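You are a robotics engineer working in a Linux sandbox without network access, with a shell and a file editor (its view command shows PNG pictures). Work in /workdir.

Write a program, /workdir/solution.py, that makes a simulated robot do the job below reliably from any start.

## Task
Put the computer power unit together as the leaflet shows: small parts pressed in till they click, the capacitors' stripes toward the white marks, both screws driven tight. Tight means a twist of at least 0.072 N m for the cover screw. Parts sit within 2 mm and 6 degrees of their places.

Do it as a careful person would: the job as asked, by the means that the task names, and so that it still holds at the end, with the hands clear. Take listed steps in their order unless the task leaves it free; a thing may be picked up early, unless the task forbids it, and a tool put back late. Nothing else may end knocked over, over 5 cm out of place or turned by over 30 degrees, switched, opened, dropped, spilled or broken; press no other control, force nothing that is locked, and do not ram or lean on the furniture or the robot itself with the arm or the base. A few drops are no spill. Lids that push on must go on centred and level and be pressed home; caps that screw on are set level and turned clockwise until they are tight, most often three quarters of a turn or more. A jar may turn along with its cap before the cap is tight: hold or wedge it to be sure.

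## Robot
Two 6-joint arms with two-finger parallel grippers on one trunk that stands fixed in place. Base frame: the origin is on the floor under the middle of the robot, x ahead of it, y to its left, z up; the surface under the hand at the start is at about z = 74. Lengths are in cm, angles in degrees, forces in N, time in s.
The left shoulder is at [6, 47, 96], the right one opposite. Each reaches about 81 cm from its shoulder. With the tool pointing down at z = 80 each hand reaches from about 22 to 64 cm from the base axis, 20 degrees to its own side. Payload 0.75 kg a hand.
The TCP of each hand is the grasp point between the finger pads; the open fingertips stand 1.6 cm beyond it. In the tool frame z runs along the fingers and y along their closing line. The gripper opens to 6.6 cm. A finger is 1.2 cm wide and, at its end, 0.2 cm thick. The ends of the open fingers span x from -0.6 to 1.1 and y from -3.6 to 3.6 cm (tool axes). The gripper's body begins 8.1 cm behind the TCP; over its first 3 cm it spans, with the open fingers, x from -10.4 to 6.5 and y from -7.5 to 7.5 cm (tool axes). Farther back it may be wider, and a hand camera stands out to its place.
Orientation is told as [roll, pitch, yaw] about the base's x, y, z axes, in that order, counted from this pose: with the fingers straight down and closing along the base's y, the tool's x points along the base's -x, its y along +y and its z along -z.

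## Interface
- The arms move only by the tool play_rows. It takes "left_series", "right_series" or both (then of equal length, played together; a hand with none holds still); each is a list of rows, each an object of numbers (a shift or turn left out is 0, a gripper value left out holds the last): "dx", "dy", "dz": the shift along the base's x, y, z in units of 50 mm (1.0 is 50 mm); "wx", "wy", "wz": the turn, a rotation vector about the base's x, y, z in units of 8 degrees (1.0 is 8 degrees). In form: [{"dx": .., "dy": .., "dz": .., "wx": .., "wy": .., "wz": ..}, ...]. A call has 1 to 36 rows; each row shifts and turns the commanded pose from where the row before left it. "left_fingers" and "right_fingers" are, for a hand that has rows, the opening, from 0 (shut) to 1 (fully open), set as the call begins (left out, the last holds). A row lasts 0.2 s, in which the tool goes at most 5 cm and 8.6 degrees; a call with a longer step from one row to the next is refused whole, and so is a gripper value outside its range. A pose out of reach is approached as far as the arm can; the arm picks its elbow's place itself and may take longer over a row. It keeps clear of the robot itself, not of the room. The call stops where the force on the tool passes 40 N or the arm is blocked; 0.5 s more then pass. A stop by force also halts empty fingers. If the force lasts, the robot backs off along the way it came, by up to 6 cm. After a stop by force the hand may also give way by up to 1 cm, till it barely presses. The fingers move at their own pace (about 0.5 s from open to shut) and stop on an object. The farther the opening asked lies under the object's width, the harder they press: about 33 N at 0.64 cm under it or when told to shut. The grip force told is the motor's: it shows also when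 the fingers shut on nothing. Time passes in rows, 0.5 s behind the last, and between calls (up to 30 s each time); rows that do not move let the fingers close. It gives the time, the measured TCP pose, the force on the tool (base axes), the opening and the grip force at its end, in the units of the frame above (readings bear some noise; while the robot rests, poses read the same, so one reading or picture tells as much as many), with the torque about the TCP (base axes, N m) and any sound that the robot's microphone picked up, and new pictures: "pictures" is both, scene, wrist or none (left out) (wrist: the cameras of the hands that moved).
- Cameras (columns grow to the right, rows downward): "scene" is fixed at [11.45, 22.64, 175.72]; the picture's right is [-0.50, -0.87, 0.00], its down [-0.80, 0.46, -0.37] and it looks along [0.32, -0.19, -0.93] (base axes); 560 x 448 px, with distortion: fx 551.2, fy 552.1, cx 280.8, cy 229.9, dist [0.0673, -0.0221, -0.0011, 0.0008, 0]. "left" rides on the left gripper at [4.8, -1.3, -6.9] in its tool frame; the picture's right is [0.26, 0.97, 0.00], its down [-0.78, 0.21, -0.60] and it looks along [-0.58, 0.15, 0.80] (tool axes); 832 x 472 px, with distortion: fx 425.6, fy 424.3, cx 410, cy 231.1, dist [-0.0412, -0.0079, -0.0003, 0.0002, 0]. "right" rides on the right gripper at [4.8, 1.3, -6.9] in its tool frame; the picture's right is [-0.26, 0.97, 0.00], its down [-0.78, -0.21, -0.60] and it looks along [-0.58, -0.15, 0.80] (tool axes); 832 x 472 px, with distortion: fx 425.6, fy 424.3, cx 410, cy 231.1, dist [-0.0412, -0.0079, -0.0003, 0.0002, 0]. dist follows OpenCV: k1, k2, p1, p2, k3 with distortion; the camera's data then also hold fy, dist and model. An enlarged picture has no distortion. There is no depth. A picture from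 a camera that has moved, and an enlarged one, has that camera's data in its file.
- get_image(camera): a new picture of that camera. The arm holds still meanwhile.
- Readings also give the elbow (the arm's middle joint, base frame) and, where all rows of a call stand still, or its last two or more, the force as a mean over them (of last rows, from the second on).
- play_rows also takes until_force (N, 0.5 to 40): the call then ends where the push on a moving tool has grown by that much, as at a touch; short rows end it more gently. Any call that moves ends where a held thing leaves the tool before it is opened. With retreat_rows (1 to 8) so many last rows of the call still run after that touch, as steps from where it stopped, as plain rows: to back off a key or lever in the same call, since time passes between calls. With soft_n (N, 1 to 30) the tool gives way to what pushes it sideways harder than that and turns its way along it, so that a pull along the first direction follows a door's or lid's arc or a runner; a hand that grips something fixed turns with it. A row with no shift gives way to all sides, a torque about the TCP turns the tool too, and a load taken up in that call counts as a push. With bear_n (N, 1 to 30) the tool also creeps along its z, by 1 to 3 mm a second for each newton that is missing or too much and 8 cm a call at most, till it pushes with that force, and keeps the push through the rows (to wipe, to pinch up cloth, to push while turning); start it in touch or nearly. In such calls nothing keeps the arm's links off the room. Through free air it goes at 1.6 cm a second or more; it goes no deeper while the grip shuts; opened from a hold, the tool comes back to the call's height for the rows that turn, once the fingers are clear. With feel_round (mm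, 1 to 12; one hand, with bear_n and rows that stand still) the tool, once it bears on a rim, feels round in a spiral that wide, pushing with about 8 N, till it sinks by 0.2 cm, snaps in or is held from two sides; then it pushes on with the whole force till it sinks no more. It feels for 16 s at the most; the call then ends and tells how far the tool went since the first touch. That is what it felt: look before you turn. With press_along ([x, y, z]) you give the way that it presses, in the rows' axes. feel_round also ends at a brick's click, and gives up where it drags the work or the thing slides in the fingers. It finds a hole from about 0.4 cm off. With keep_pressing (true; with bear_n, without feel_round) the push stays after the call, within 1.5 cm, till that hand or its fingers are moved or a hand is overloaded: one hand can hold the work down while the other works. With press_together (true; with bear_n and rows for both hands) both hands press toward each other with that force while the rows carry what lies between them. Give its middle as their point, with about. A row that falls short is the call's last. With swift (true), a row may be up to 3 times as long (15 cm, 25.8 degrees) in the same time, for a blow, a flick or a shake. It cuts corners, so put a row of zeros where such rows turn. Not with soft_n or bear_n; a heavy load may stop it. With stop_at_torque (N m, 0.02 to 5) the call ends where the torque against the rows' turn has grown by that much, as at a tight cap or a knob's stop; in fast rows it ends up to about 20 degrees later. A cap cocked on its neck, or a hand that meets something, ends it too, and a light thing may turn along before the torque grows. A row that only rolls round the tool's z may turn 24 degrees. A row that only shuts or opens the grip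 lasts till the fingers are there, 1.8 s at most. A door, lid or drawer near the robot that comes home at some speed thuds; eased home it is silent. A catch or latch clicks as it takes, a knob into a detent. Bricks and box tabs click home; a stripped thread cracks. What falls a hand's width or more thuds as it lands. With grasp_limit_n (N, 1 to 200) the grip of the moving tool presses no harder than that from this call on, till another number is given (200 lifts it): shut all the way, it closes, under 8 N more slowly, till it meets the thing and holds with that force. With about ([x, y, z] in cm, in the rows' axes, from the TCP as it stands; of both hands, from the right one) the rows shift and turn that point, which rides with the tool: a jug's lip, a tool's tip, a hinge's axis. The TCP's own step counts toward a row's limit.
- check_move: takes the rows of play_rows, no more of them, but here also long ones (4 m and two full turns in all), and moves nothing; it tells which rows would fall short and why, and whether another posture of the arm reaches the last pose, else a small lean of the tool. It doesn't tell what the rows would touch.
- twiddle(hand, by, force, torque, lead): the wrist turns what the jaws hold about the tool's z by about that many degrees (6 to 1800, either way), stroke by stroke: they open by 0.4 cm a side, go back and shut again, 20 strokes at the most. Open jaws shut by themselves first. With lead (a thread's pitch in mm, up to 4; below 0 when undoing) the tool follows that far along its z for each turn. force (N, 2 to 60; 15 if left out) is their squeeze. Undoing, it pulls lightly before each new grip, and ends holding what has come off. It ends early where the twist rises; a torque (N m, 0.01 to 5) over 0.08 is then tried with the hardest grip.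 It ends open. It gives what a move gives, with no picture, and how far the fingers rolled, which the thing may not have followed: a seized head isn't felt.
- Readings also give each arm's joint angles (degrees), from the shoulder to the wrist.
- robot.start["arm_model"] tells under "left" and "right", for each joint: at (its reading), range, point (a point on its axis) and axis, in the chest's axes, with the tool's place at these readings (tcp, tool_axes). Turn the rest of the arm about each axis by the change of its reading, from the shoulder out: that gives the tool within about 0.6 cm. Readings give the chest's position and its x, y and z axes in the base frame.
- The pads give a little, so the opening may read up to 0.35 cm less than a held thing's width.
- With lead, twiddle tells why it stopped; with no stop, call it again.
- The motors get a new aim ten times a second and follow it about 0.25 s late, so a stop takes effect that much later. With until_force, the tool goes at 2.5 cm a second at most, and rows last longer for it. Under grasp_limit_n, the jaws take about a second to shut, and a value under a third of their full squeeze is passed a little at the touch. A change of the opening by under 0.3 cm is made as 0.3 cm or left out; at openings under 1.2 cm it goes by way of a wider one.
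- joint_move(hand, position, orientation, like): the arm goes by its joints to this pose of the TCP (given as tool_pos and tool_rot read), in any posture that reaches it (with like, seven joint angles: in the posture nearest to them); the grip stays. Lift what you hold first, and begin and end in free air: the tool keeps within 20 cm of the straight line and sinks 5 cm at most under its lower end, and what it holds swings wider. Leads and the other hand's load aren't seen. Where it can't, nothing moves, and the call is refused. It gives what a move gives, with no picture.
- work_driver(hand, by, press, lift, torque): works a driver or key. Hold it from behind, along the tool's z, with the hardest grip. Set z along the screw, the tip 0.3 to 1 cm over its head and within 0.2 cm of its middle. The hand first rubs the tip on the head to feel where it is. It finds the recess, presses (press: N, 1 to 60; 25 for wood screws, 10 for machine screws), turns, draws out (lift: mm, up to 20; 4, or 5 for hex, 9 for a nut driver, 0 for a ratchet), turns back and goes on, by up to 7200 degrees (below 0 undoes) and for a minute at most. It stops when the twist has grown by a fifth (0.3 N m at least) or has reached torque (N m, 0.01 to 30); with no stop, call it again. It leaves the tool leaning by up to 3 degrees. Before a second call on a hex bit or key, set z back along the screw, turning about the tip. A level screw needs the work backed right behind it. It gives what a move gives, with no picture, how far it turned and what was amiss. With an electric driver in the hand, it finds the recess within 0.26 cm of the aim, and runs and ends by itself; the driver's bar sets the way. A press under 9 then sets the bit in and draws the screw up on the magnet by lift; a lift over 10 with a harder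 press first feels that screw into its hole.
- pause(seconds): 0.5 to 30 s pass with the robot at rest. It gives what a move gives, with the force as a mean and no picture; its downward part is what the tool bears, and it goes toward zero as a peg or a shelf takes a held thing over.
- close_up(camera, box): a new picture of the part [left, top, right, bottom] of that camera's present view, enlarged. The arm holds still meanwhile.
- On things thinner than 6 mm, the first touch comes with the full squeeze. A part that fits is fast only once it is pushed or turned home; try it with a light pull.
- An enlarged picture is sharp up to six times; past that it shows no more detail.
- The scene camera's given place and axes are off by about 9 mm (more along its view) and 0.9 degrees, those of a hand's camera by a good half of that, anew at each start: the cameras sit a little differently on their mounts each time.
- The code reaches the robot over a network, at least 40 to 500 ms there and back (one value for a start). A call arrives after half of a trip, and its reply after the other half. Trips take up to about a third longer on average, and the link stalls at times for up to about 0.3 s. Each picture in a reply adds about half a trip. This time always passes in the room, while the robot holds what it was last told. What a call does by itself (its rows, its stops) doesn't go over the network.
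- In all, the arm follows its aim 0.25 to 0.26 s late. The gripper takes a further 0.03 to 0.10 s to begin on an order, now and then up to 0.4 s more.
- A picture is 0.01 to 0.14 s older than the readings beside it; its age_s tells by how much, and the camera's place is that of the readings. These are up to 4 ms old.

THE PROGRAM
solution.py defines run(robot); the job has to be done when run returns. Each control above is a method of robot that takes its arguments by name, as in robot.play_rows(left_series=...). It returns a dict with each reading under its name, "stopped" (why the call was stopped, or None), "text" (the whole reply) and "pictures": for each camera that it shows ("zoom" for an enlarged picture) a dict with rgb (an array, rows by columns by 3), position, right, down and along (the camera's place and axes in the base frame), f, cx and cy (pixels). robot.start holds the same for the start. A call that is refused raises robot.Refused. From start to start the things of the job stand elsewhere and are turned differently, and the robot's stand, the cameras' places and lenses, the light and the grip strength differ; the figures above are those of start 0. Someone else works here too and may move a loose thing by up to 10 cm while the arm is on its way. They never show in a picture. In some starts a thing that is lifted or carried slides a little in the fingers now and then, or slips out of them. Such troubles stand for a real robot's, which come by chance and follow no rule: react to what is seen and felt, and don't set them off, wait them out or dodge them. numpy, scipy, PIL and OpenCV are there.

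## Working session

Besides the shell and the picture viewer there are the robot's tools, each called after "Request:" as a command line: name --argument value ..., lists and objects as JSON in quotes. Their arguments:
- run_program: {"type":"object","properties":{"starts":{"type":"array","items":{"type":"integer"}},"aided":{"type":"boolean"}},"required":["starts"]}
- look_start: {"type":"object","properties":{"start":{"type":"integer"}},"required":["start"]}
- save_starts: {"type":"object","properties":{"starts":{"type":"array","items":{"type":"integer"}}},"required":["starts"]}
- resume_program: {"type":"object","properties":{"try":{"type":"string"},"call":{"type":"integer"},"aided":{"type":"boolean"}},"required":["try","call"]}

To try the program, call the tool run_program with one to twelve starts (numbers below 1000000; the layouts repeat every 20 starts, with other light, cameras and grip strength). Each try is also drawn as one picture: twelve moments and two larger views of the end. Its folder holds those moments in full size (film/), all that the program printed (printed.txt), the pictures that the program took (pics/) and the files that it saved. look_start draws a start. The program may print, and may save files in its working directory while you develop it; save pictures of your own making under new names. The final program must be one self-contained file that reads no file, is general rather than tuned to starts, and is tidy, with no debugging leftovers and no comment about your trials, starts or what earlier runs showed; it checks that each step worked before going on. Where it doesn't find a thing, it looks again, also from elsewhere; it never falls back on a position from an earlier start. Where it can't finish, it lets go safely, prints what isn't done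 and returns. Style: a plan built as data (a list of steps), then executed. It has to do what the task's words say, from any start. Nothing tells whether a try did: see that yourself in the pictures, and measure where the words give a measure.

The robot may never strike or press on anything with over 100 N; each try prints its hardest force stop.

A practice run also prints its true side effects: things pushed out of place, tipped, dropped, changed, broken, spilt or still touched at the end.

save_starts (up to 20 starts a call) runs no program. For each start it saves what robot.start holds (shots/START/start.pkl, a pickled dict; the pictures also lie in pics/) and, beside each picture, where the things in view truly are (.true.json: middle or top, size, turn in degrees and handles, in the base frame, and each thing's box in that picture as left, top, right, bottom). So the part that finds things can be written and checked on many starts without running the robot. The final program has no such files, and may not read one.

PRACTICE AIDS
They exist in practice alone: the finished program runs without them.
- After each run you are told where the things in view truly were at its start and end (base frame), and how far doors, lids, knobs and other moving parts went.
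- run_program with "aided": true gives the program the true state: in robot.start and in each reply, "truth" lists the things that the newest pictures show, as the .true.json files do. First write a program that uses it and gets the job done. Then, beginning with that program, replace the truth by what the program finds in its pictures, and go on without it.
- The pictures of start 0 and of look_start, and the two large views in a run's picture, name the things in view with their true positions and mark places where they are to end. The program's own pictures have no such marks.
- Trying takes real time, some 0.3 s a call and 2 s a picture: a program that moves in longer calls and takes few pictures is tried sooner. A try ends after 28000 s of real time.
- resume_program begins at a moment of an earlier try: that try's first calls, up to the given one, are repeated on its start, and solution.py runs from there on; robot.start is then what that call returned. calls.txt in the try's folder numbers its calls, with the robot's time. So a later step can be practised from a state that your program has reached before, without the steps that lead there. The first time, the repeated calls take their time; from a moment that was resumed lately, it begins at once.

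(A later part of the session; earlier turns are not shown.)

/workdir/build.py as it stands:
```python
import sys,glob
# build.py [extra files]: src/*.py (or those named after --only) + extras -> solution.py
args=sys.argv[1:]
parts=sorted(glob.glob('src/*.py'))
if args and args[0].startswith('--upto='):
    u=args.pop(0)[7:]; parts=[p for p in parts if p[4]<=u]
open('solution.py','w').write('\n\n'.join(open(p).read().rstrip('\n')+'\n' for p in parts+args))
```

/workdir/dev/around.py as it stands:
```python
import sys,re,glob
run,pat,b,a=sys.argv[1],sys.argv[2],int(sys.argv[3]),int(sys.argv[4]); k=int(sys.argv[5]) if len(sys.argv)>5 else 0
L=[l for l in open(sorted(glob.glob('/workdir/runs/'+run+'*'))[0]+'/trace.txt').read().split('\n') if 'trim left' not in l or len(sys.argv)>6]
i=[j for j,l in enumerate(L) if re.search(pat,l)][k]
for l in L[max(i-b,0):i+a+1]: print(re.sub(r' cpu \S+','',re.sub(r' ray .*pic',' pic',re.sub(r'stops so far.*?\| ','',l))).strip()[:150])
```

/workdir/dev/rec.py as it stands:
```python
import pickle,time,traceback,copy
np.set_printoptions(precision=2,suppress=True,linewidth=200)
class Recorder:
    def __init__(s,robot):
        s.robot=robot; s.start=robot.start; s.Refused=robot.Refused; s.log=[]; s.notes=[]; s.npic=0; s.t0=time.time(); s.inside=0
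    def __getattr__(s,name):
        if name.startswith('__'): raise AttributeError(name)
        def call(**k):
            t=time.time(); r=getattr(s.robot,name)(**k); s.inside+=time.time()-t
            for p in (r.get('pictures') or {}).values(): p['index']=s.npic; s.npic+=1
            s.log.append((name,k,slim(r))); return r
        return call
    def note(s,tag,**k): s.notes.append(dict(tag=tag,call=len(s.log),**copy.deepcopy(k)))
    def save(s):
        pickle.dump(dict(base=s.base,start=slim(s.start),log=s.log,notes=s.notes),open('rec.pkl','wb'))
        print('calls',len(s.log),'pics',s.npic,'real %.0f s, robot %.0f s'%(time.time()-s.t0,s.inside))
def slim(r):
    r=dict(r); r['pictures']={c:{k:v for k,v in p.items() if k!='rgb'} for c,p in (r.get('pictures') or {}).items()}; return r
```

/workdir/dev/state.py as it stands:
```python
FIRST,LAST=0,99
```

```bash
cd /workdir && for r in 049_start74 053_start80 053_start88 049_start69; do python3 dev/around.py $r 'fingers did not close' 9 9 0 1| cut -c1-130; echo; done
```

```text
[90 t171] look rz reg 0.85/620 screw 2 0.81/67 (9.84 -1.12 0.25|46 79 98) pic 36
[93 t175] FETCH screw 2 left (11.11 -0.13 2.10|148 -86 19) w1.7 span 1.7
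[96 t192] travel left (11.23 0.04 5.86|148 -87 20) q [ 47  41  77   4  45 161]
[98 t192] look lwz reg 0.78/927 screw 2 0.71/75 (9.86 -1.14 0.23|45 78 99) pic 38
[99 t196] trim left [ 0.05  0.   -0.35  0.23 -0.2  -0.12]
[100 t196] look lz reg 0.82/312 screw 2 0.70/47 (9.85 -1.12 0.23|45 78 99) pic 39
[100 t196] trim left [-0.06  0.01  0.    0.06 -0.43 -0.2 ]
[101 t199] trim left [ 0.06 -0.04 -0.09 -0.43 -0.74 -0.24]
[104 t205] FORGET screw 2
Setback: the fingers did not close on the screw 2.
[106 t209] travel left (9.41 -0.43 19.38|134 -106 42) q [ 51  23  86  -4  42 153]
[107 t209] look lw reg 0.78/671 pic 40
[108 t209] spotted screw 2 (10.27 -1.48 0.23|46 81 99)
[109 t209] look lz reg 0.86/783 screw 2 0.74/77 (9.32 -1.47 0.19|46 81 99) pic 42
[111 t213] travel left (8.73 -0.81 19.78|134 -107 42) q [ 52  22  85  -4  43 153]
[112 t213] look lw reg 0.78/645 pic 43
[113 t213] look lz reg 0.86/681 screw 2 0.75/68 (9.31 -1.48 0.17|46 81 100) pic 44
[116 t217] FETCH screw 2 left (11.11 -1.16 1.70|-161 -72 -11) w0.9 span 1.1
[118 t229] travel left (11.48 -1.13 5.44|-161 -73 -11) q [ 52  55  50  -8  74 -80]

[67 t111] look rz reg 0.81/688 screw 2 0.77/55 (-6.41 -9.11 0.18|73 36 43) pic 33
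[70 t115] FETCH screw 2 right (-5.05 -9.83 2.01|-69 143 14) w1.7 span 1.7
[71 t122] travel right (-5.18 -9.80 5.69|-69 144 14) q [52 34 93  2 32  0]
[73 t122] look rwz reg 0.80/489 screw 2 0.68/87 (-6.40 -9.14 0.21|73 36 42) pic 35
[75 t127] trim left [ 0.13  0.01 -0.14  0.05 -0.07  0.39]
[76 t127] look rz reg 0.73/137 screw 2 0.72/44 (-6.40 -9.17 0.22|73 36 42) pic 36
[77 t129] trim left [ 0.05  0.04  0.07 -0.07 -0.21  0.35]
[79 t132] trim left [ 0.06  0.01 -0.08 -0.21 -0.24  0.26]
[82 t139] FORGET screw 2
Setback: the fingers did not close on the screw 2.
[84 t146] travel right (-6.04 -10.96 18.97|-85 -140 -36) q [46 20 91 25 51 96]
[85 t146] look rw reg 0.79/452 pic 37
[88 t146] spotted screw 2 (-4.90 -7.88 0.23|76 32 38)
[90 t151] travel right (-5.41 -10.08 19.51|-85 -139 -36) q [46 21 87 25 52 97]
[91 t151] look rw reg 0.81/498 pic 41
[92 t151] look rz reg 0.84/741 screw 2 0.84/51 (-5.91 -7.93 0.23|77 32 36) pic 42
SNAP s1 call 92
Done: have the screws within reach.
[95 t164] travel left (4.82 19.10 23.83|31 -154 25) q [18 29 67 25 94 42]

[124 t205] spotted cover (5.10 -29.27 0.07|0 -0 82)
[127 t211] FETCH screw 1 left (-7.09 11.26 1.88|135 95 -27) w1.7 span 1.7
[129 t223] travel left (-6.98 11.46 5.50|135 95 -27) q [ 39  36  90  24  50 -91]
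[131 t223] look lwz reg 0.78/1137 screw 1 0.87/246 (-8.83 11.21 0.20|67 47 60) pic 51
[133 t227] trim left [ 0.12  0.07 -0.21 -0.07  0.19  0.32]
[134 t227] look lz reg 0.81/443 screw 1 0.87/46 (-8.84 11.22 0.19|67 47 60) pic 52
[136 t230] trim left [ 0.03 -0.03  0.12 -0.56  0.48  0.4 ]
[138 t234] trim left [-0.01  0.01 -0.1  -0.66  0.16 -0.95]
[141 t240] FORGET screw 1
Setback: the fingers did not close on the screw 1.
[143 t246] travel left (-8.41 9.50 18.41|-161 53 -40) q [  58   20   92  -31   53 -148]
[144 t246] look lw reg 0.82/697 pic 53
[145 t246] spotted screw 1 (-8.40 10.97 0.23|66 48 60)
[146 t246] look lz reg 0.89/535 screw 1 0.79/51 (-9.36 10.98 0.19|66 47 60) pic 55
SNAP s1 call 146
Done: have the screws within reach.
[148 t251] travel left (5.20 15.44 23.89|-163 25 -39) q [  43   30   64  -29   70 -152]
[149 t251] look lw reg 0.80/717 pic 56
[152 t253] PLAN board left lean 23>23 w2.9 final True to (0.99 0.62 1.10|-0 0 0)

[1274 t2146] look rz reg 0.83/380 screw 2 0.62/47 (-13.94 -2.63 0.15|81 3 4) pic 301
[1277 t2159] PLAN screw 2 right lean 0>0 w1.7 final False to (1.08 -24.97 0.25|76 32 36)
[1278 t2165] travel right (-12.45 -3.30 5.54|-7 180 -0) q [56 44 71  3 62 57]
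[1280 t2165] look rwz reg 0.85/1053 screw 2 0.59/61 (-14.02 -2.64 0.15|81 3 3) pic 303
[1281 t2168] trim left [-0.1   0.04 -0.33 -0.2   0.12  0.29]
[1282 t2168] look rz reg 0.83/442 screw 2 0.55/40 (-14.05 -2.63 0.13|81 3 3) pic 304
[1288 t2176] trim left [ 0.05 -0.06  0.17 -0.38 -0.17  0.32]
[1290 t2180] trim left [ 0.02  0.02 -0.02 -0.1  -0.08  0.08]
[1293 t2187] FORGET screw 2
Setback: the fingers did not close on the screw 2.
[1295 t2189] travel right (-13.46 -5.21 18.48|-4 -155 -21) q [46 33 69 30 81 49]
[1296 t2189] look rw reg 0.82/660 pic 305
[1297 t2189] spotted screw 2 (-9.49 0.54 0.23|57 68 83)
[1300 t2203] PLAN screw 2 left lean 30>30 w0.9 final False to (-10.73 21.32 0.22|46 81 98)
[1302 t2217] travel left (-8.36 0.94 5.73|-15 149 3) q [ 64  48  68 -37  61  90]
[1304 t2217] look lwz reg 0.81/1235 screw 2 0.79/94 (-10.60 0.42 0.17|55 69 85) pic 308
[1305 t2220] trim left [ 0.08 -0.12 -0.09 -0.46 -0.06  0.29]
[1306 t2220] look lz reg 0.78/457 screw 2 0.82/54 (-10.63 0.39 0.22|55 68 86) pic 309
[1309 t2224] trim left [-0.04  0.05 -0.01  0.35 -0.83 -0.27]
```

```bash
cd /workdir && ls && wc -l src/*.py && cp -r src src_054pre && cat dev/full.py && cat dev/mk.py
```

```text
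build.py
dev
lv.py
mont.py
pics
runs
shots
solution.py
src
src_039
src_043
src_044
src_045
src_046
src_049
src_053
src_ctx6
start0
tab.py
v
   131 src/a_geom.py
   109 src/b_mesh.py
   178 src/c_models.py
   366 src/d_vision.py
   190 src/e_arm.py
   158 src/f_terrain.py
   201 src/g_scene.py
   296 src/h_search.py
   186 src/i_grasp.py
   285 src/j_moving.py
   448 src/k_handling.py
   281 src/l_screws.py
    72 src/m_plan.py
  2901 total
def short(T): return '(%.2f %.2f %.2f|%.0f %.0f %.0f)'%(*T[:3,3],*turn_vector(T))
import builtins
TRACE=[]
def print(*a,**k):
    t=' '.join(map(str,a)); TRACE.append(t)
    if not t.startswith(('  [','SNAP','Done','Not done','Setback: dropped')) and TRACE.count(t)==1: builtins.print(t[:1500 if 'Traceback' in t else 90],flush=True)
def trace(robot):
    G=globals()
    def say(*a): print('  [%d t%.0f]'%(len(robot.log)+robot.base,next((r['time'] for n,k,r in reversed(robot.log) if 'time' in r),0)),*a,flush=True)
    def wrap(owner,name,tell):
        old=owner[name] if isinstance(owner,dict) else getattr(owner,name)
        def new(*a,**k):
            t=time.process_time(); r=old(*a,**k); m=tell(r,time.process_time()-t,*a,**k)
            if m: say(m)
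            return r
        owner.__setitem__(name,new) if isinstance(owner,dict) else setattr(owner,name,new)
    def look(fit,t,S,arm,around=None,wide=True,focus=None,enough=0):
        s='look %s%s reg %.2f/%d'%(arm.side[0],'w'*wide+'z'*(around is not None),*fit.support('world',*fit.riders('case')))
        if focus: s+=' %s %.2f/%d %s'%(focus,*fit.support(focus),short(inverse(S.pose_of('case'))@S.pose_of(focus)))
        if focus and S.hold and S.hold.name==focus: s+=' ray %s'%unit(S.pose_of(focus)[:3,3]-(arm.tool()@arm.mount)[:3,3])
        return s+' pic %s'%fit.views[-1].index
    wrap(Scene,'look',look)
    wrap(Scene,'forget',lambda r,t,S,n:'FORGET '+n)
    wrap(G,'spot_part',lambda r,t,S,a,v,n:r and 'spotted %s %s'%(n,short(S.pose_of(n))))
    wrap(G,'spot_fallen',lambda r,t,S,v,T,n:'fallen %s %s %s up %s cpu %.0f'%(n,r,r and short(S.pose_of(n)),r and S.pose_of(n)[:3,2],t))
    wrap(G,'plan_move',lambda m,t,S,n,*a:m and 'PLAN %s %s lean %.0f>%.0f w%.1f final %s to %s cpu %.0f'%(n,m.arm.side,*[math.degrees(math.acos(min(1,-(p@m.grasp.tool)[2,2]))) for p in (S.pose_of(n),m.target)],m.grasp.width,m.final,short(m.target),t))
    wrap(G,'trim',lambda r,t,a,g,p,*x:'trim left %s'%tip_error(a,g,p))
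    wrap(G,'lower',lambda r,t,a,g,p,*x:'lower left %s F %s'%(tip_error(a,g,p),a.force))
    wrap(G,'press',lambda r,t,a,p,m,s=None:'pressed %s clicked %d'%(s,a.clicked))
    wrap(G,'touch_down',lambda r,t,a,g,p:'touch left %s F %s'%(tip_error(a,g,p),a.force))
    wrap(Motors,'ease',lambda r,t,a:'ease at %s F %s'%(a.tool()[:3,3],a.force))
    wrap(Hold,'pick',lambda r,t,H:'picked %s opening %.2f'%(H.name,H.arm.opening))
    wrap(G,'plan_fetch',lambda m,t,S,n:m and 'FETCH %s %s %s w%.1f span %.1f'%(n,m.arm.side,short(S.pose_of(n)@m.grasp.tool),m.grasp.width,m.grasp.span))
    wrap(G,'travel',lambda r,t,S,a,g,o=None:'travel %s %s q %s cpu %.1f'%(a.side,short(a.tool()),np.round(a.joints).astype(int),t))
    wrap(Hold,'is_stuck',lambda r,t,H:'STUCK %s'%r)
    wrap(G,'examine',lambda r,t,S,n:'examined %s %s'%(n,short(S.pose_of(n))))
    wrap(G,'sits_right',lambda r,t,S,a,n,f:'sits_right %s %s'%(r,short(S.beliefs[n].mean)))
    wrap(G,'best_stroke',lambda r,t,*a:len(a[1])>8 and 'stroke %s'%(r,))
    wrap(G,'reckon_screw',lambda r,t,S,n,turned:'turned %.0f'%turned)
    wrap(Motors,'play',lambda r,t,a,*x,**k:(not r or 'heard' in a.reply['text']) and 'PLAY %s %s: %s'%(a.side,r,' | '.join(l for l in a.reply['text'].split('\n') if any(w in l for w in ('heard','stop','reach')))[:200]))
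    tw=Driver.twists
    def twists(D,c,first,span,force):
        got=[]
        try:
            for x in tw(D,c,first,span,force): got.append(x[1]); yield x
        finally: say('twists from',first,'F',force,np.array(got))
    Driver.twists=twists
    wrap(Driver,'stroke',lambda r,t,*a:'STROKE %s'%(r,))
    wrap(Driver,'seat',lambda r,t,D,head,angle:'seated %s'%(D.scene.pose_of('driver')[:3,3]-head()))
def run(robot):
    robot=Recorder(robot); instrument(robot); trace(robot)
    try:
        if 'STATE' in globals(): S=restore(robot,STATE); pass
        else: S=Scene(robot)
        def snapped(k,f):
            def g(S,*a):
                try: f(S,*a)
                except Exception as e:
                    if not isinstance(e,Trouble): print(traceback.format_exc()[-900:])
                    raise
                snapshot(S,'s%d'%k)
            return g
        if 'experiment' in globals(): experiment(S)
        else: carry_out(S,[(t,snapped(k,f),*a) for k,(t,f,*a) in enumerate(PLAN) if FIRST<=k<=LAST])
    except Exception: print(traceback.format_exc()[-1500:])
    robot.save(); open('trace.txt','w').write('\n'.join(TRACE)+'\n')
"""mk.py [RUN SNAP] [last]: traced build of solution.py; with RUN and SNAP (sK) it resumes after that plan step."""
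import sys,pickle,glob,base64,zlib,subprocess
a=sys.argv[1:]; text=''; first=0; x=[p for p in a if p.endswith('.py')]; a=[p for p in a if p not in x]
if len(a)>=2:
    run,name=a[:2]; a=a[2:]
    R=pickle.load(open(sorted(glob.glob(f'/workdir/runs/{run}*'))[0]+'/rec.pkl','rb'))
    if name[0]=='m':
        call,first=map(int,name[1:].split(':')); base=call
        n=dict(state=pickle.load(open(sorted(glob.glob(f'/workdir/runs/{run}*'))[0]+f'/mid{call}.pkl','rb')))
    else:
        n=[n for n in R['notes'] if n['tag']=='snap' and n['name']==name][-1]
        base=R.get('base',0)+n['call']; first=int(name[1:])+1 if name[1:].isdigit() else 0
    text='import base64,zlib\nSTATE=pickle.loads(zlib.decompress(base64.b64decode(%r)))\nRecorder.base=%d\n'%(base64.b64encode(zlib.compress(pickle.dumps(n['state']))),base)
    print('resume at call',base)
open('/workdir/dev/state.py','w').write(text+'FIRST,LAST=%d,%d\n'%(first,int(a[0]) if a else 99))
subprocess.run(['python3','build.py','dev/rec.py','dev/hooks.py','dev/state.py','dev/full.py',*x],cwd='/workdir')
```

```bash
cd /workdir && cat src/k_handling.py
```

```text
# ---------------------------------------------------------------- handling

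# A part rides on parent at one of the seats. Its foot gets there by way of the gates, which are shifts from the seat.
# It is held up at the height rim if it misses its way in, and sinks below the height inside if it finds it.
# It is let go at the height drop, and pressed with up to force: at its top by the fingertips where the grip does not
# do, or else rocked in. One that does not snap sits right within its slack, sideways and upwards.
Fitting = namedtuple('Fitting', 'parent seats rim inside gates drop force top snaps slack',
                     defaults=((), 0.0, 0, None, False, (0.35, 0.45)))
CARD_HOLDER = Fitting('world', [HELD_READY['card'][0]], rim=1.6, inside=0.9, drop=0.2)
FINGER_FRICTION = 30
# Where the way in is felt for: along the camera's line of sight, which is least sure, and across it.
PROBES = 0.16 * np.array([(0, 0), (0, 0), (1, 0), (-1, 0), (0, 1), (0, -1), (2, 0), (-2, 0), (1, 1), (-1, -1), (1, -1), (-1, 1)])


def gates_of(fitting):
    return np.array([*fitting.gates, (0, 0, fitting.rim + 0.45)])


def miss_of(name, seat, place):
    """How far a part is from a seat; a big one counts as high as its tilt lifts its edge."""
    miss, kind = gap(seat, place), kind_of(name)
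    return miss[:3] + is_big(kind) * 0.7 * MESHES[kind].radius * math.radians(norm(miss[3:5])) * Z


def is_home(scene, name, seat):
    """Whether a small part is seen to be right down in a seat on the supply board."""
    miss = gap(scene.pose_of('board') @ seat, scene.pose_of(name))
    return bool(norm(miss[:2]) < 0.3 and miss[2] < 0.2 and norm(miss[3:]) < 5)


class Hold:
    """A part in a hand, from taking it up to letting it go."""

    def __init__(self, scene, arm, name, grasp):
        self.scene, self.arm, self.name, self.grasp = scene, arm, name, grasp
        self.rest, self.pinch = scene.pose_of(name), carry(inverse(grasp.tool), grasp.point)

    def in_hand(self):
        return self.scene.beliefs[self.name].mean

    def tool_for(self, place, shift=(0, 0, 0)):
        """The pose of the hand that brings the part to a place."""
        return shifted(place, shift) @ inverse(self.in_hand())

    def as_held(self):
        """The grasp as it has turned out."""
        return self.grasp._replace(tool=inverse(self.in_hand()), span=self.arm.gape())

    def grips(self):
        """Whether the fingers stand as far apart as they do round the part."""
        return max(self.grasp.width - 0.45, 0.08) < self.arm.opening < self.grasp.span + 0.25

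    def doubt(self, in_hand, scale):
        """How far the part may have slid between the fingers, mostly up or down, and turned about where they pinch it."""
        to_origin, slide = lever(in_hand[:3, 3] - self.pinch), np.r_[0.09 * self.arm.tool()[2, :3] * (1, 0, 1), 0, 0, 0]
        return scale**2 * to_origin @ (spread_of(0.02, 0.03, 0.02, 0.7, 3.0, 0.7) + np.outer(slide, slide)) @ to_origin.T

    def widest_opening(self, tool):
        """How far the fingers can open round the part without touching what stands next to it."""
        terrain, least = self.scene.terrain(self.arm), min(self.grasp.span + 2 * LEAST_PLAY, FULL_OPENING)
        for opening in np.arange(roomy_opening(self.grasp), least, -0.2):
            outline = hand_outline(opening)
            if terrain.clearance(tool[None], outline - np.outer(outline[:, 3] == 0, (0, 0, 0.16, 0)), 1)[0] > 0:
                return opening
        return least

    def see(self, around=(), wide=False, shift=0.7):
        """Look at the part together with what lies around its goal, allowing that it has shifted so much in the hand."""
        scene, arm, name = self.scene, self.arm, self.name
        if not self.grips():
            raise Trouble(f'the {name} has slipped')
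        scene.loosen(name, self.doubt(self.in_hand(), shift))
        around = np.vstack([scene.outline_of(name, 0.5), *around])
        return scene.look(arm, around, wide, name, 0.55 if shift < 1 else 1.0).support(name)[0]

    def grip(self):
        """Close the fingers on the part where it rests."""
        scene, arm, name, grasp, pinch = self.scene, self.arm, self.name, self.grasp, self.pinch

        def goal(height):
            return shifted(scene.pose_of(name) @ grasp.tool, height * Z)

        opening = self.widest_opening(goal(0))
        travel(scene, arm, goal(3.5), opening)
        see_resting(scene, arm, name)
        glide(arm, goal(1.4))
        trim(arm, goal(1.1), pinch, 0.15, 0.45)
        see_resting(scene, arm, name, False)
        trim(arm, goal(-tip_error(arm, goal(0), pinch)[2]), pinch, 0.08)
        trim(arm, goal(0), pinch, 0.1, 0.12)
        arm.set_opening(0.0, 5)
        if not self.grips():
            arm.set_opening(opening, 4)
            glide(arm, goal(3.5))
            scene.lose_track(name)
            raise Trouble(f'the fingers did not close on the {name}')
        before = inverse(arm.tool()) @ scene.pose_of(name)
        squared = 1.0 if arm.opening < grasp.width + 0.15 else 0.4
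        rotation = turn(squared * np.degrees(np.cross(before[:3, :3] @ grasp.axis, Y))) @ before[:3, :3]
        in_hand = pose(carry(before, grasp.point) * (1, 0, 1) - rotation @ grasp.point, rotation)
        doubt = self.doubt(in_hand, 0.7) + spread_of(0.05, 0, 0.05, 0, 0, 0)
        scene.beliefs[name] = Belief(name, arm.side, in_hand, doubt * (1 + 4 * (grasp.span - grasp.width))**2)
        scene.hold, scene.taken_from[name] = self, self.rest

    def pick(self):
        """Take the part and lift it clear of its place; tells whether it is seen to sit in the fingers as meant."""
        self.grip()
        if not glide(self.arm, shifted(self.arm.tool(), 3.0 * Z)):
            raise Trouble(f'the {self.name} does not come up')
        return self.see() > 0.42 and norm(self.slide()[:3]) < 0.6

    def let_go(self, parent):
        """Open the fingers where the part now rests, and raise them clear of it."""
        self.scene.put(self.name, parent, self.scene.pose_of(self.name), (0.1, 0.1, 0.1, 2, 2, 2))
        self.scene.hold = None
        self.arm.set_opening(self.widest_opening(self.arm.tool()), 4)
        glide(self.arm, shifted(self.arm.tool(), 3.0 * Z))

    def set_down(self, place):
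        """Rest the part on the bench."""
        scene, arm, name, pinch = self.scene, self.arm, self.name, self.pinch
        travel(scene, arm, self.tool_for(place, 2.0 * Z))
        self.see(wide=True)
        glide(arm, self.tool_for(place, 0.7 * Z))
        trim(arm, self.tool_for(place, 0.5 * Z), pinch, 0.3, 0.3)
        inch(arm, tip_error(arm, self.tool_for(place, -0.15 * Z), pinch) * (0, 0, 1, 1, 1, 1), pinch, True, 4, touching=True)
        self.let_go('world')
        scene.put(name, 'world', shifted(place, (scene.pose_of(name) - place)[:3, 3] * (1, 1, 0)), resting_doubt(kind_of(name)))
        see_resting(scene, arm, name)

    def slide(self):
        """How far the fingers are from where they were to be on the part."""
        return gap(self.grasp.tool @ pose(self.pinch), self.as_held().tool @ pose(self.pinch))

    def has_slid(self, place):
        """Whether the part sits so askew in the fingers that the hand has no room to bring it to a place."""
        if norm(self.slide()[:3]) < 0.25 and norm(self.slide()[3:]) < 6:
            return False
        return np.isinf(grasp_costs(self.arm, self.scene.terrain(self.arm), place[None], [self.as_held()], 1.0)[0, 0])

    def is_stuck(self):
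        """Try the part with a light pull: whether the supply board comes along with it."""
        scene, arm, name = self.scene, self.arm, self.name

        def height():
            self.see([scene.outline_of(name, 3.0)], shift=0.2)
            return (inverse(scene.pose_of('board')) @ scene.pose_of(name))[2, 3]

        before, start, beliefs = height(), arm.tool(), dict(scene.beliefs)
        trim(arm, shifted(start, 0.45 * Z), self.pinch, 0.25, 0.1)
        scene.loosen('board', spread_of(0.05, 0.05, 0.3, 2, 2, 0.3))
        risen = height() - before
        scene.beliefs = beliefs
        touch_down(arm, start, self.pinch)
        return risen < 0.18

    def rock_in(self, seat):
        """Press a part that hangs up at one end with a slant, first towards its low end, till it is fast or comes free."""
        scene, arm, name = self.scene, self.arm, self.name
        for force in (25, 30, 30):
            self.see([scene.outline_of(name, 1.5)], shift=3.0)
            along = unit(np.cross(arm.tool()[:3, 1], Z))
            for sign in np.copysign(1, along @ scene.pose_of(name)[:3, 2]) * np.array([1, -1]):
                press(arm, self.pinch, force, sign * along)
            if arm.clicked or not self.is_stuck():
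                return
            arm.clicked = is_home(scene, name, seat)
            if arm.clicked:
                return

    def insert(self, seat, fitting):
        """Take the part through its gates, feel for its way in, press it and let go."""
        scene, arm, name = self.scene, self.arm, self.name

        def place():
            return scene.pose_of(fitting.parent) @ seat

        def goal(shift):
            return self.tool_for(place(), shift)

        def is_seen(wide=False, shift=0.7):
            around = [scene.outline_of(name, 1.5, place())]
            return self.see(around, wide, shift) > 0.5 or is_big(kind_of(name)) or self.see(around, True, 3.0) > 0.42

        def check(wide=False):
            if not is_seen(wide):
                raise Trouble(f'the {name} has turned in the fingers')

        def foot():
            return self.in_hand()[:3, 3]

        def miss():
            return miss_of(name, place(), scene.pose_of(name))

        def is_inside(shift):
            if not arm.clicked:
                is_seen(shift=shift)
            return arm.clicked or norm((miss() - aim)[:2]) < fitting.slack[0] and miss()[2] < inside

        gates, aim, inside = gates_of(fitting), np.zeros(3), fitting.inside
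        travel(scene, arm, goal(gates[0] + 1.5 * Z))
        check(True)
        ray = unit(scene.pose_of(name)[:3, 3] - (arm.tool() @ arm.mount)[:3, 3])
        for probe in np.c_[PROBES, np.zeros(len(PROBES))] @ turn(heading(ray) * Z).T:
            if self.has_slid(shifted(place(), fitting.drop * Z)):
                raise Trouble(f'the {name} has slid in the fingers')
            for gate in gates + aim + probe:
                glide(arm, goal(gate))
                trim(arm, goal(gate), foot(), 0.15)
                check()
                trim(arm, goal(gate), foot(), 0.05, 0.25)
            guided = fitting.rim - fitting.drop > 2 and touch_down(arm, goal((fitting.rim - 0.7) * Z), foot())
            if guided:
                glide(arm, goal((fitting.drop + 0.7) * Z), 0.3)
            touch_down(arm, goal((fitting.drop - 0.25) * Z), foot())
            if guided and miss()[2] < inside or is_inside(0.7):
                press(arm, self.pinch, min(fitting.force, FINGER_FRICTION) * (not fitting.drop))
                if fitting.snaps and not fitting.top and not arm.clicked:
                    self.rock_in(seat)
                if arm.clicked or not fitting.snaps or fitting.top and is_inside(3.0):
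                    break
            elif abs(miss()[2] - fitting.rim) < 0.45:
                # The part stands on the rim. What its height is seen wrong by tells the error along the line of sight.
                aim = np.clip((miss()[2] - fitting.rim) * np.r_[ray[:2] * ray[2] / (ray[2]**2 + 0.04), 1], -0.35, 0.35)
                inside = max(inside, miss()[2] - (fitting.rim - fitting.inside) / 2 - 0.04)
            gates, inside = gates[-1:], max(inside, min(inside + 0.03, fitting.inside + 0.15))
            glide(arm, shifted(arm.tool(), max(gates[0, 2] + aim[2] - miss()[2], 0.5) * Z))
        else:
            raise Trouble(f'the {name} does not go in')
        self.let_go(fitting.parent)
        scene.put(name, fitting.parent, place(), (0.1, 0.1, 0.1 + 0.15 * fitting.drop, 1, 1, 1))

    def has_lost(self):
        """Whether the part has slipped out of the fingers."""
        self.arm.set_opening(0.0)
        if self.arm.opening < 0.08:
            self.scene.hold = None
        return self.scene.hold is None

    def put_aside(self, spared=()):
        """Put the part where it is easily taken again, away from the spots to be spared, or note that it has slipped out."""
        scene, arm, name = self.scene, self.arm, self.name
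        if self.has_lost():
            scene.forget(name)
            scene.dropped.add(name)
            return
        self.grasp = self.as_held()._replace(width=arm.gape())
        if name == 'card' and is_upright(self.rest):
            self.insert(CARD_HOLDER.seats[0], CARD_HOLDER)
            return
        ground = scene.terrain(arm, added=[(ELBOW_ROOM, pose(spot)) for spot in spared])
        places = staging_places(kind_of(name), ground, steady_rests(kind_of(name), self.rest) or [np.eye(4)])
        costs = np.min([grasp_costs(arm, scene.terrain(arm), pose(height * Z) @ places, [self.grasp], 3.0)[:, 0] + 10 * height
                        for height in (0.4, 0.8, 1.3)], 0)
        costs += 0.03 * np.linalg.norm(places[:, :3, 3] - arm.tool()[:3, 3], axis=1)
        best = np.argsort(costs)[:24]
        costs = costs[best] + np.minimum(handiness(scene, name, places[best]), 10)
        for place in places[best[np.argsort(costs)[:np.isfinite(costs).sum()]]]:
            if arm.may_reach(arm.joints_for(self.tool_for(place))):
                with shunning(arm, self.tool_for(place)):
                    self.set_down(place)
                return
        raise Trouble(f'there is no place to put the {name} down')

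    def abandon(self):
        """Lower the part onto whatever is under it, and let go."""
        scene, arm = self.scene, self.arm
        points = np.vstack([carry(scene.pose_of(self.name), MESHES[kind_of(self.name)].points),
                            carry(arm.tool(), hand_outline(arm.opening)[:, :3])])
        glide(arm, shifted(arm.tool(), -max(scene.terrain(arm).room(points, 0).min(), 0) * Z))
        self.let_go('world')


def push_home(scene, name, spot, force):
    """Press on a spot of a part with shut fingertips; returns the arm that did."""
    place, parent = scene.beliefs[name].mean, scene.beliefs[name].parent
    arms, tools = list(scene.arms.values()), poses_with(FINGERTIP, carry(scene.pose_of(name), spot) + 0.3 * Z)
    leans = np.degrees(np.arccos(-tools[:, 2, 2]))
    costs = [stance_costs(arm, scene.terrain(arm), tools, 0.0, 3.0) + (leans / 25)**2 for arm in arms]
    side, best = np.unravel_index(np.argmin(costs), np.shape(costs))
    if np.isinf(costs[side][best]):
        raise Trouble(f'no fingertip reaches the top of the {name}')

    def goal(height):
        top = carry(scene.pose_of(name), spot)
        top[2] = max(top[2], carry(scene.pose_of(parent) @ place, spot)[2])
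        return poses_with(FINGERTIP, top + height * Z)[best]

    arm = arms[side]
    travel(scene, arm, goal(2.0), 2.5)
    see_resting(scene, arm, name)
    arm.set_opening(0.0)
    glide(arm, goal(0.9))
    trim(arm, goal(0.7), FINGERTIP, 0.12, 0.3)
    touch_down(arm, goal(-0.7), FINGERTIP)
    press(arm, FINGERTIP, force)
    glide(arm, goal(3.0))
    arm.set_opening(3.0)
    return arm


def free_seats(scene, name, fitting):
    """The seats that no other part of the kind has taken."""
    taken = [belief.mean for other, belief in scene.beliefs.items()
             if other != name and kind_of(other) == kind_of(name) and belief.parent == fitting.parent]
    return np.array([seat for seat in fitting.seats if all(norm((seat - place)[:2, 3]) > 1 for place in taken)])


def nearest_seat(scene, name, fitting):
    """The place in the world of the seat that a part is closest to."""
    places = scene.pose_of(fitting.parent) @ np.array(fitting.seats)
    return min(places, key=lambda place: norm(gap(place, scene.pose_of(name)) * (9, 9, 9, 1, 1, 1)))


def is_seated(scene, name, fitting):
    """Whether a part is believed to be in one of its seats."""
    seat, place = nearest_seat(scene, name, fitting), scene.pose_of(name)
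    miss = miss_of(name, seat, place)
    return norm(miss[:2]) < fitting.slack[0] and miss[2] < fitting.slack[1] and norm(gap(seat, place)[3:]) < 10


def sits_right(scene, arm, name, fitting):
    """Whether a hand that is over a part sees it in one of its seats, if need be from a second place."""
    scene.loosen(name, NUDGED)
    share = scene.look(arm, scene.outline_of(name, 2.0), True, name).support(name)[0]
    if share < 0.52 or not is_seated(scene, name, fitting):
        slants = [Z + 0.7 * way for way in (X, -X, Y, -Y)]
        see_resting(scene, go_and_see(scene, scene.arms.values(), top_of(scene, name), 20, slants) or arm, name)
    return is_seated(scene, name, fitting)


def is_fast(scene, name, move, seat):
    """Whether a part whose click was not heard is home all the same, and holds against a light pull."""
    hold = Hold(scene, move.arm, name, move.grasp)
    hold.grip()
    fast = hold.is_stuck() and is_home(scene, name, seat)
    hold.let_go('board')
    return fast


def persist(scene, attempt, *arguments):
    """Repeat an attempt till it tells that it is done; after a setback, empty the hand and start over."""
    setbacks = []
    for count in range(20):
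        try:
            if scene.hold and count:
                scene.hold.put_aside()
            if attempt(scene, *arguments):
                return
        except Trouble as trouble:
            print(f'Setback: {trouble}.')
            scene.loosen('case', spread_of(0.1, 0.1, 0, 0, 0, 0.7))
            setbacks.append(str(trouble))
            if setbacks.count(str(trouble)) > 3:
                raise
    raise Trouble('it takes too many moves')


def hands_empty(scene):
    return scene.hold is None


def take_up(scene, name, move):
    hold = Hold(scene, move.arm, name, move.grasp)
    with shunning(move.arm, hold.rest @ move.grasp.tool):
        hold.pick()
    return hold


@contextlib.contextmanager
def shunning(arm, tool):
    """If what is done here goes wrong, other poses of the hand are preferred from now on."""
    try:
        yield
    except Trouble:
        arm.failed_poses.append(tool)
        raise


def free_up(scene, names):
    """Take up a part that would be hard to get at once the unit is shut; tells whether none is left that can be."""
    for name in names:
        if name not in scene.beliefs:
            find(scene, name)
        if handiness(scene, name, [scene.pose_of(name)])[0] > CRAMPED:
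            find(scene, name)
            move = plan_fetch(scene, name)
            if move:
                take_up(scene, name, move)
                return False
    return True


def make_room(scene, name):
    """Move a loose part away that keeps the hands from this one."""
    def distance(other):
        return norm((top_of(scene, other) - here[:3, 3])[:2]) - MESHES[kind_of(other)].radius

    here = scene.pose_of(name)
    grasps = grasps_of(kind_of(name), here) + grasps_of(kind_of(name), here, True)
    loose = [other for other in PARTS if other != name and other in scene.beliefs and scene.beliefs[other].parent == 'world']
    for other in sorted(loose, key=distance)[:3]:
        move = np.isfinite(costs_for_both(scene, here[None], grasps, without=[other])).any() and plan_fetch(scene, other)
        if move:
            take_up(scene, other, move).put_aside([here[:3, 3]])
            return
    raise Trouble(f'no hand can take the {name}')


def move_on(scene, name, fitting):
    """Move a part to its seat, or to the bench where one grasp cannot do it; tells whether it is seated."""
    goals = pose(fitting.drop * Z) @ scene.pose_of(fitting.parent) @ free_seats(scene, name, fitting)
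    move = plan_move(scene, name, goals, gates_of(fitting)[0][2] + 1.5 - fitting.drop)
    if not move:
        move = plan_fetch(scene, name)
        if move:
            take_up(scene, name, move)
        else:
            make_room(scene, name)
        return False
    seat = inverse(scene.pose_of(fitting.parent)) @ shifted(move.target, -fitting.drop * Z)
    hold, arm = take_up(scene, name, move), move.arm
    for other in scene.arms.values():
        other.clicked = False
    with shunning(arm, move.target @ move.grasp.tool):
        if not move.final:
            hold.set_down(move.target)
            return False
        hold.insert(seat, fitting)
    if fitting.top and not arm.clicked:
        arm = push_home(scene, name, fitting.top, fitting.force)
    if fitting.snaps and not arm.clicked and not is_fast(scene, name, move, seat):
        raise Trouble(f'the {name} has not clicked')
    if not fitting.snaps and not sits_right(scene, arm, name, fitting):
        raise Trouble(f'the {name} does not sit right')
    return True


def install(scene, name, fitting):
    """Find a part and bring it a move closer to its seat; tells whether it is seated."""
    find(scene, name)
    if kind_of(name) in ('fan', 'capacitor'):
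        examine(scene, name)
    if (fitting.snaps or not is_seated(scene, name, fitting)) and not move_on(scene, name, fitting):
        return False
    tilt = 2 / MESHES[kind_of(name)].radius
    scene.put(name, fitting.parent, nearest_seat(scene, name, fitting), (0.05, 0.05, 0.03, tilt, tilt, tilt))
    return True
```

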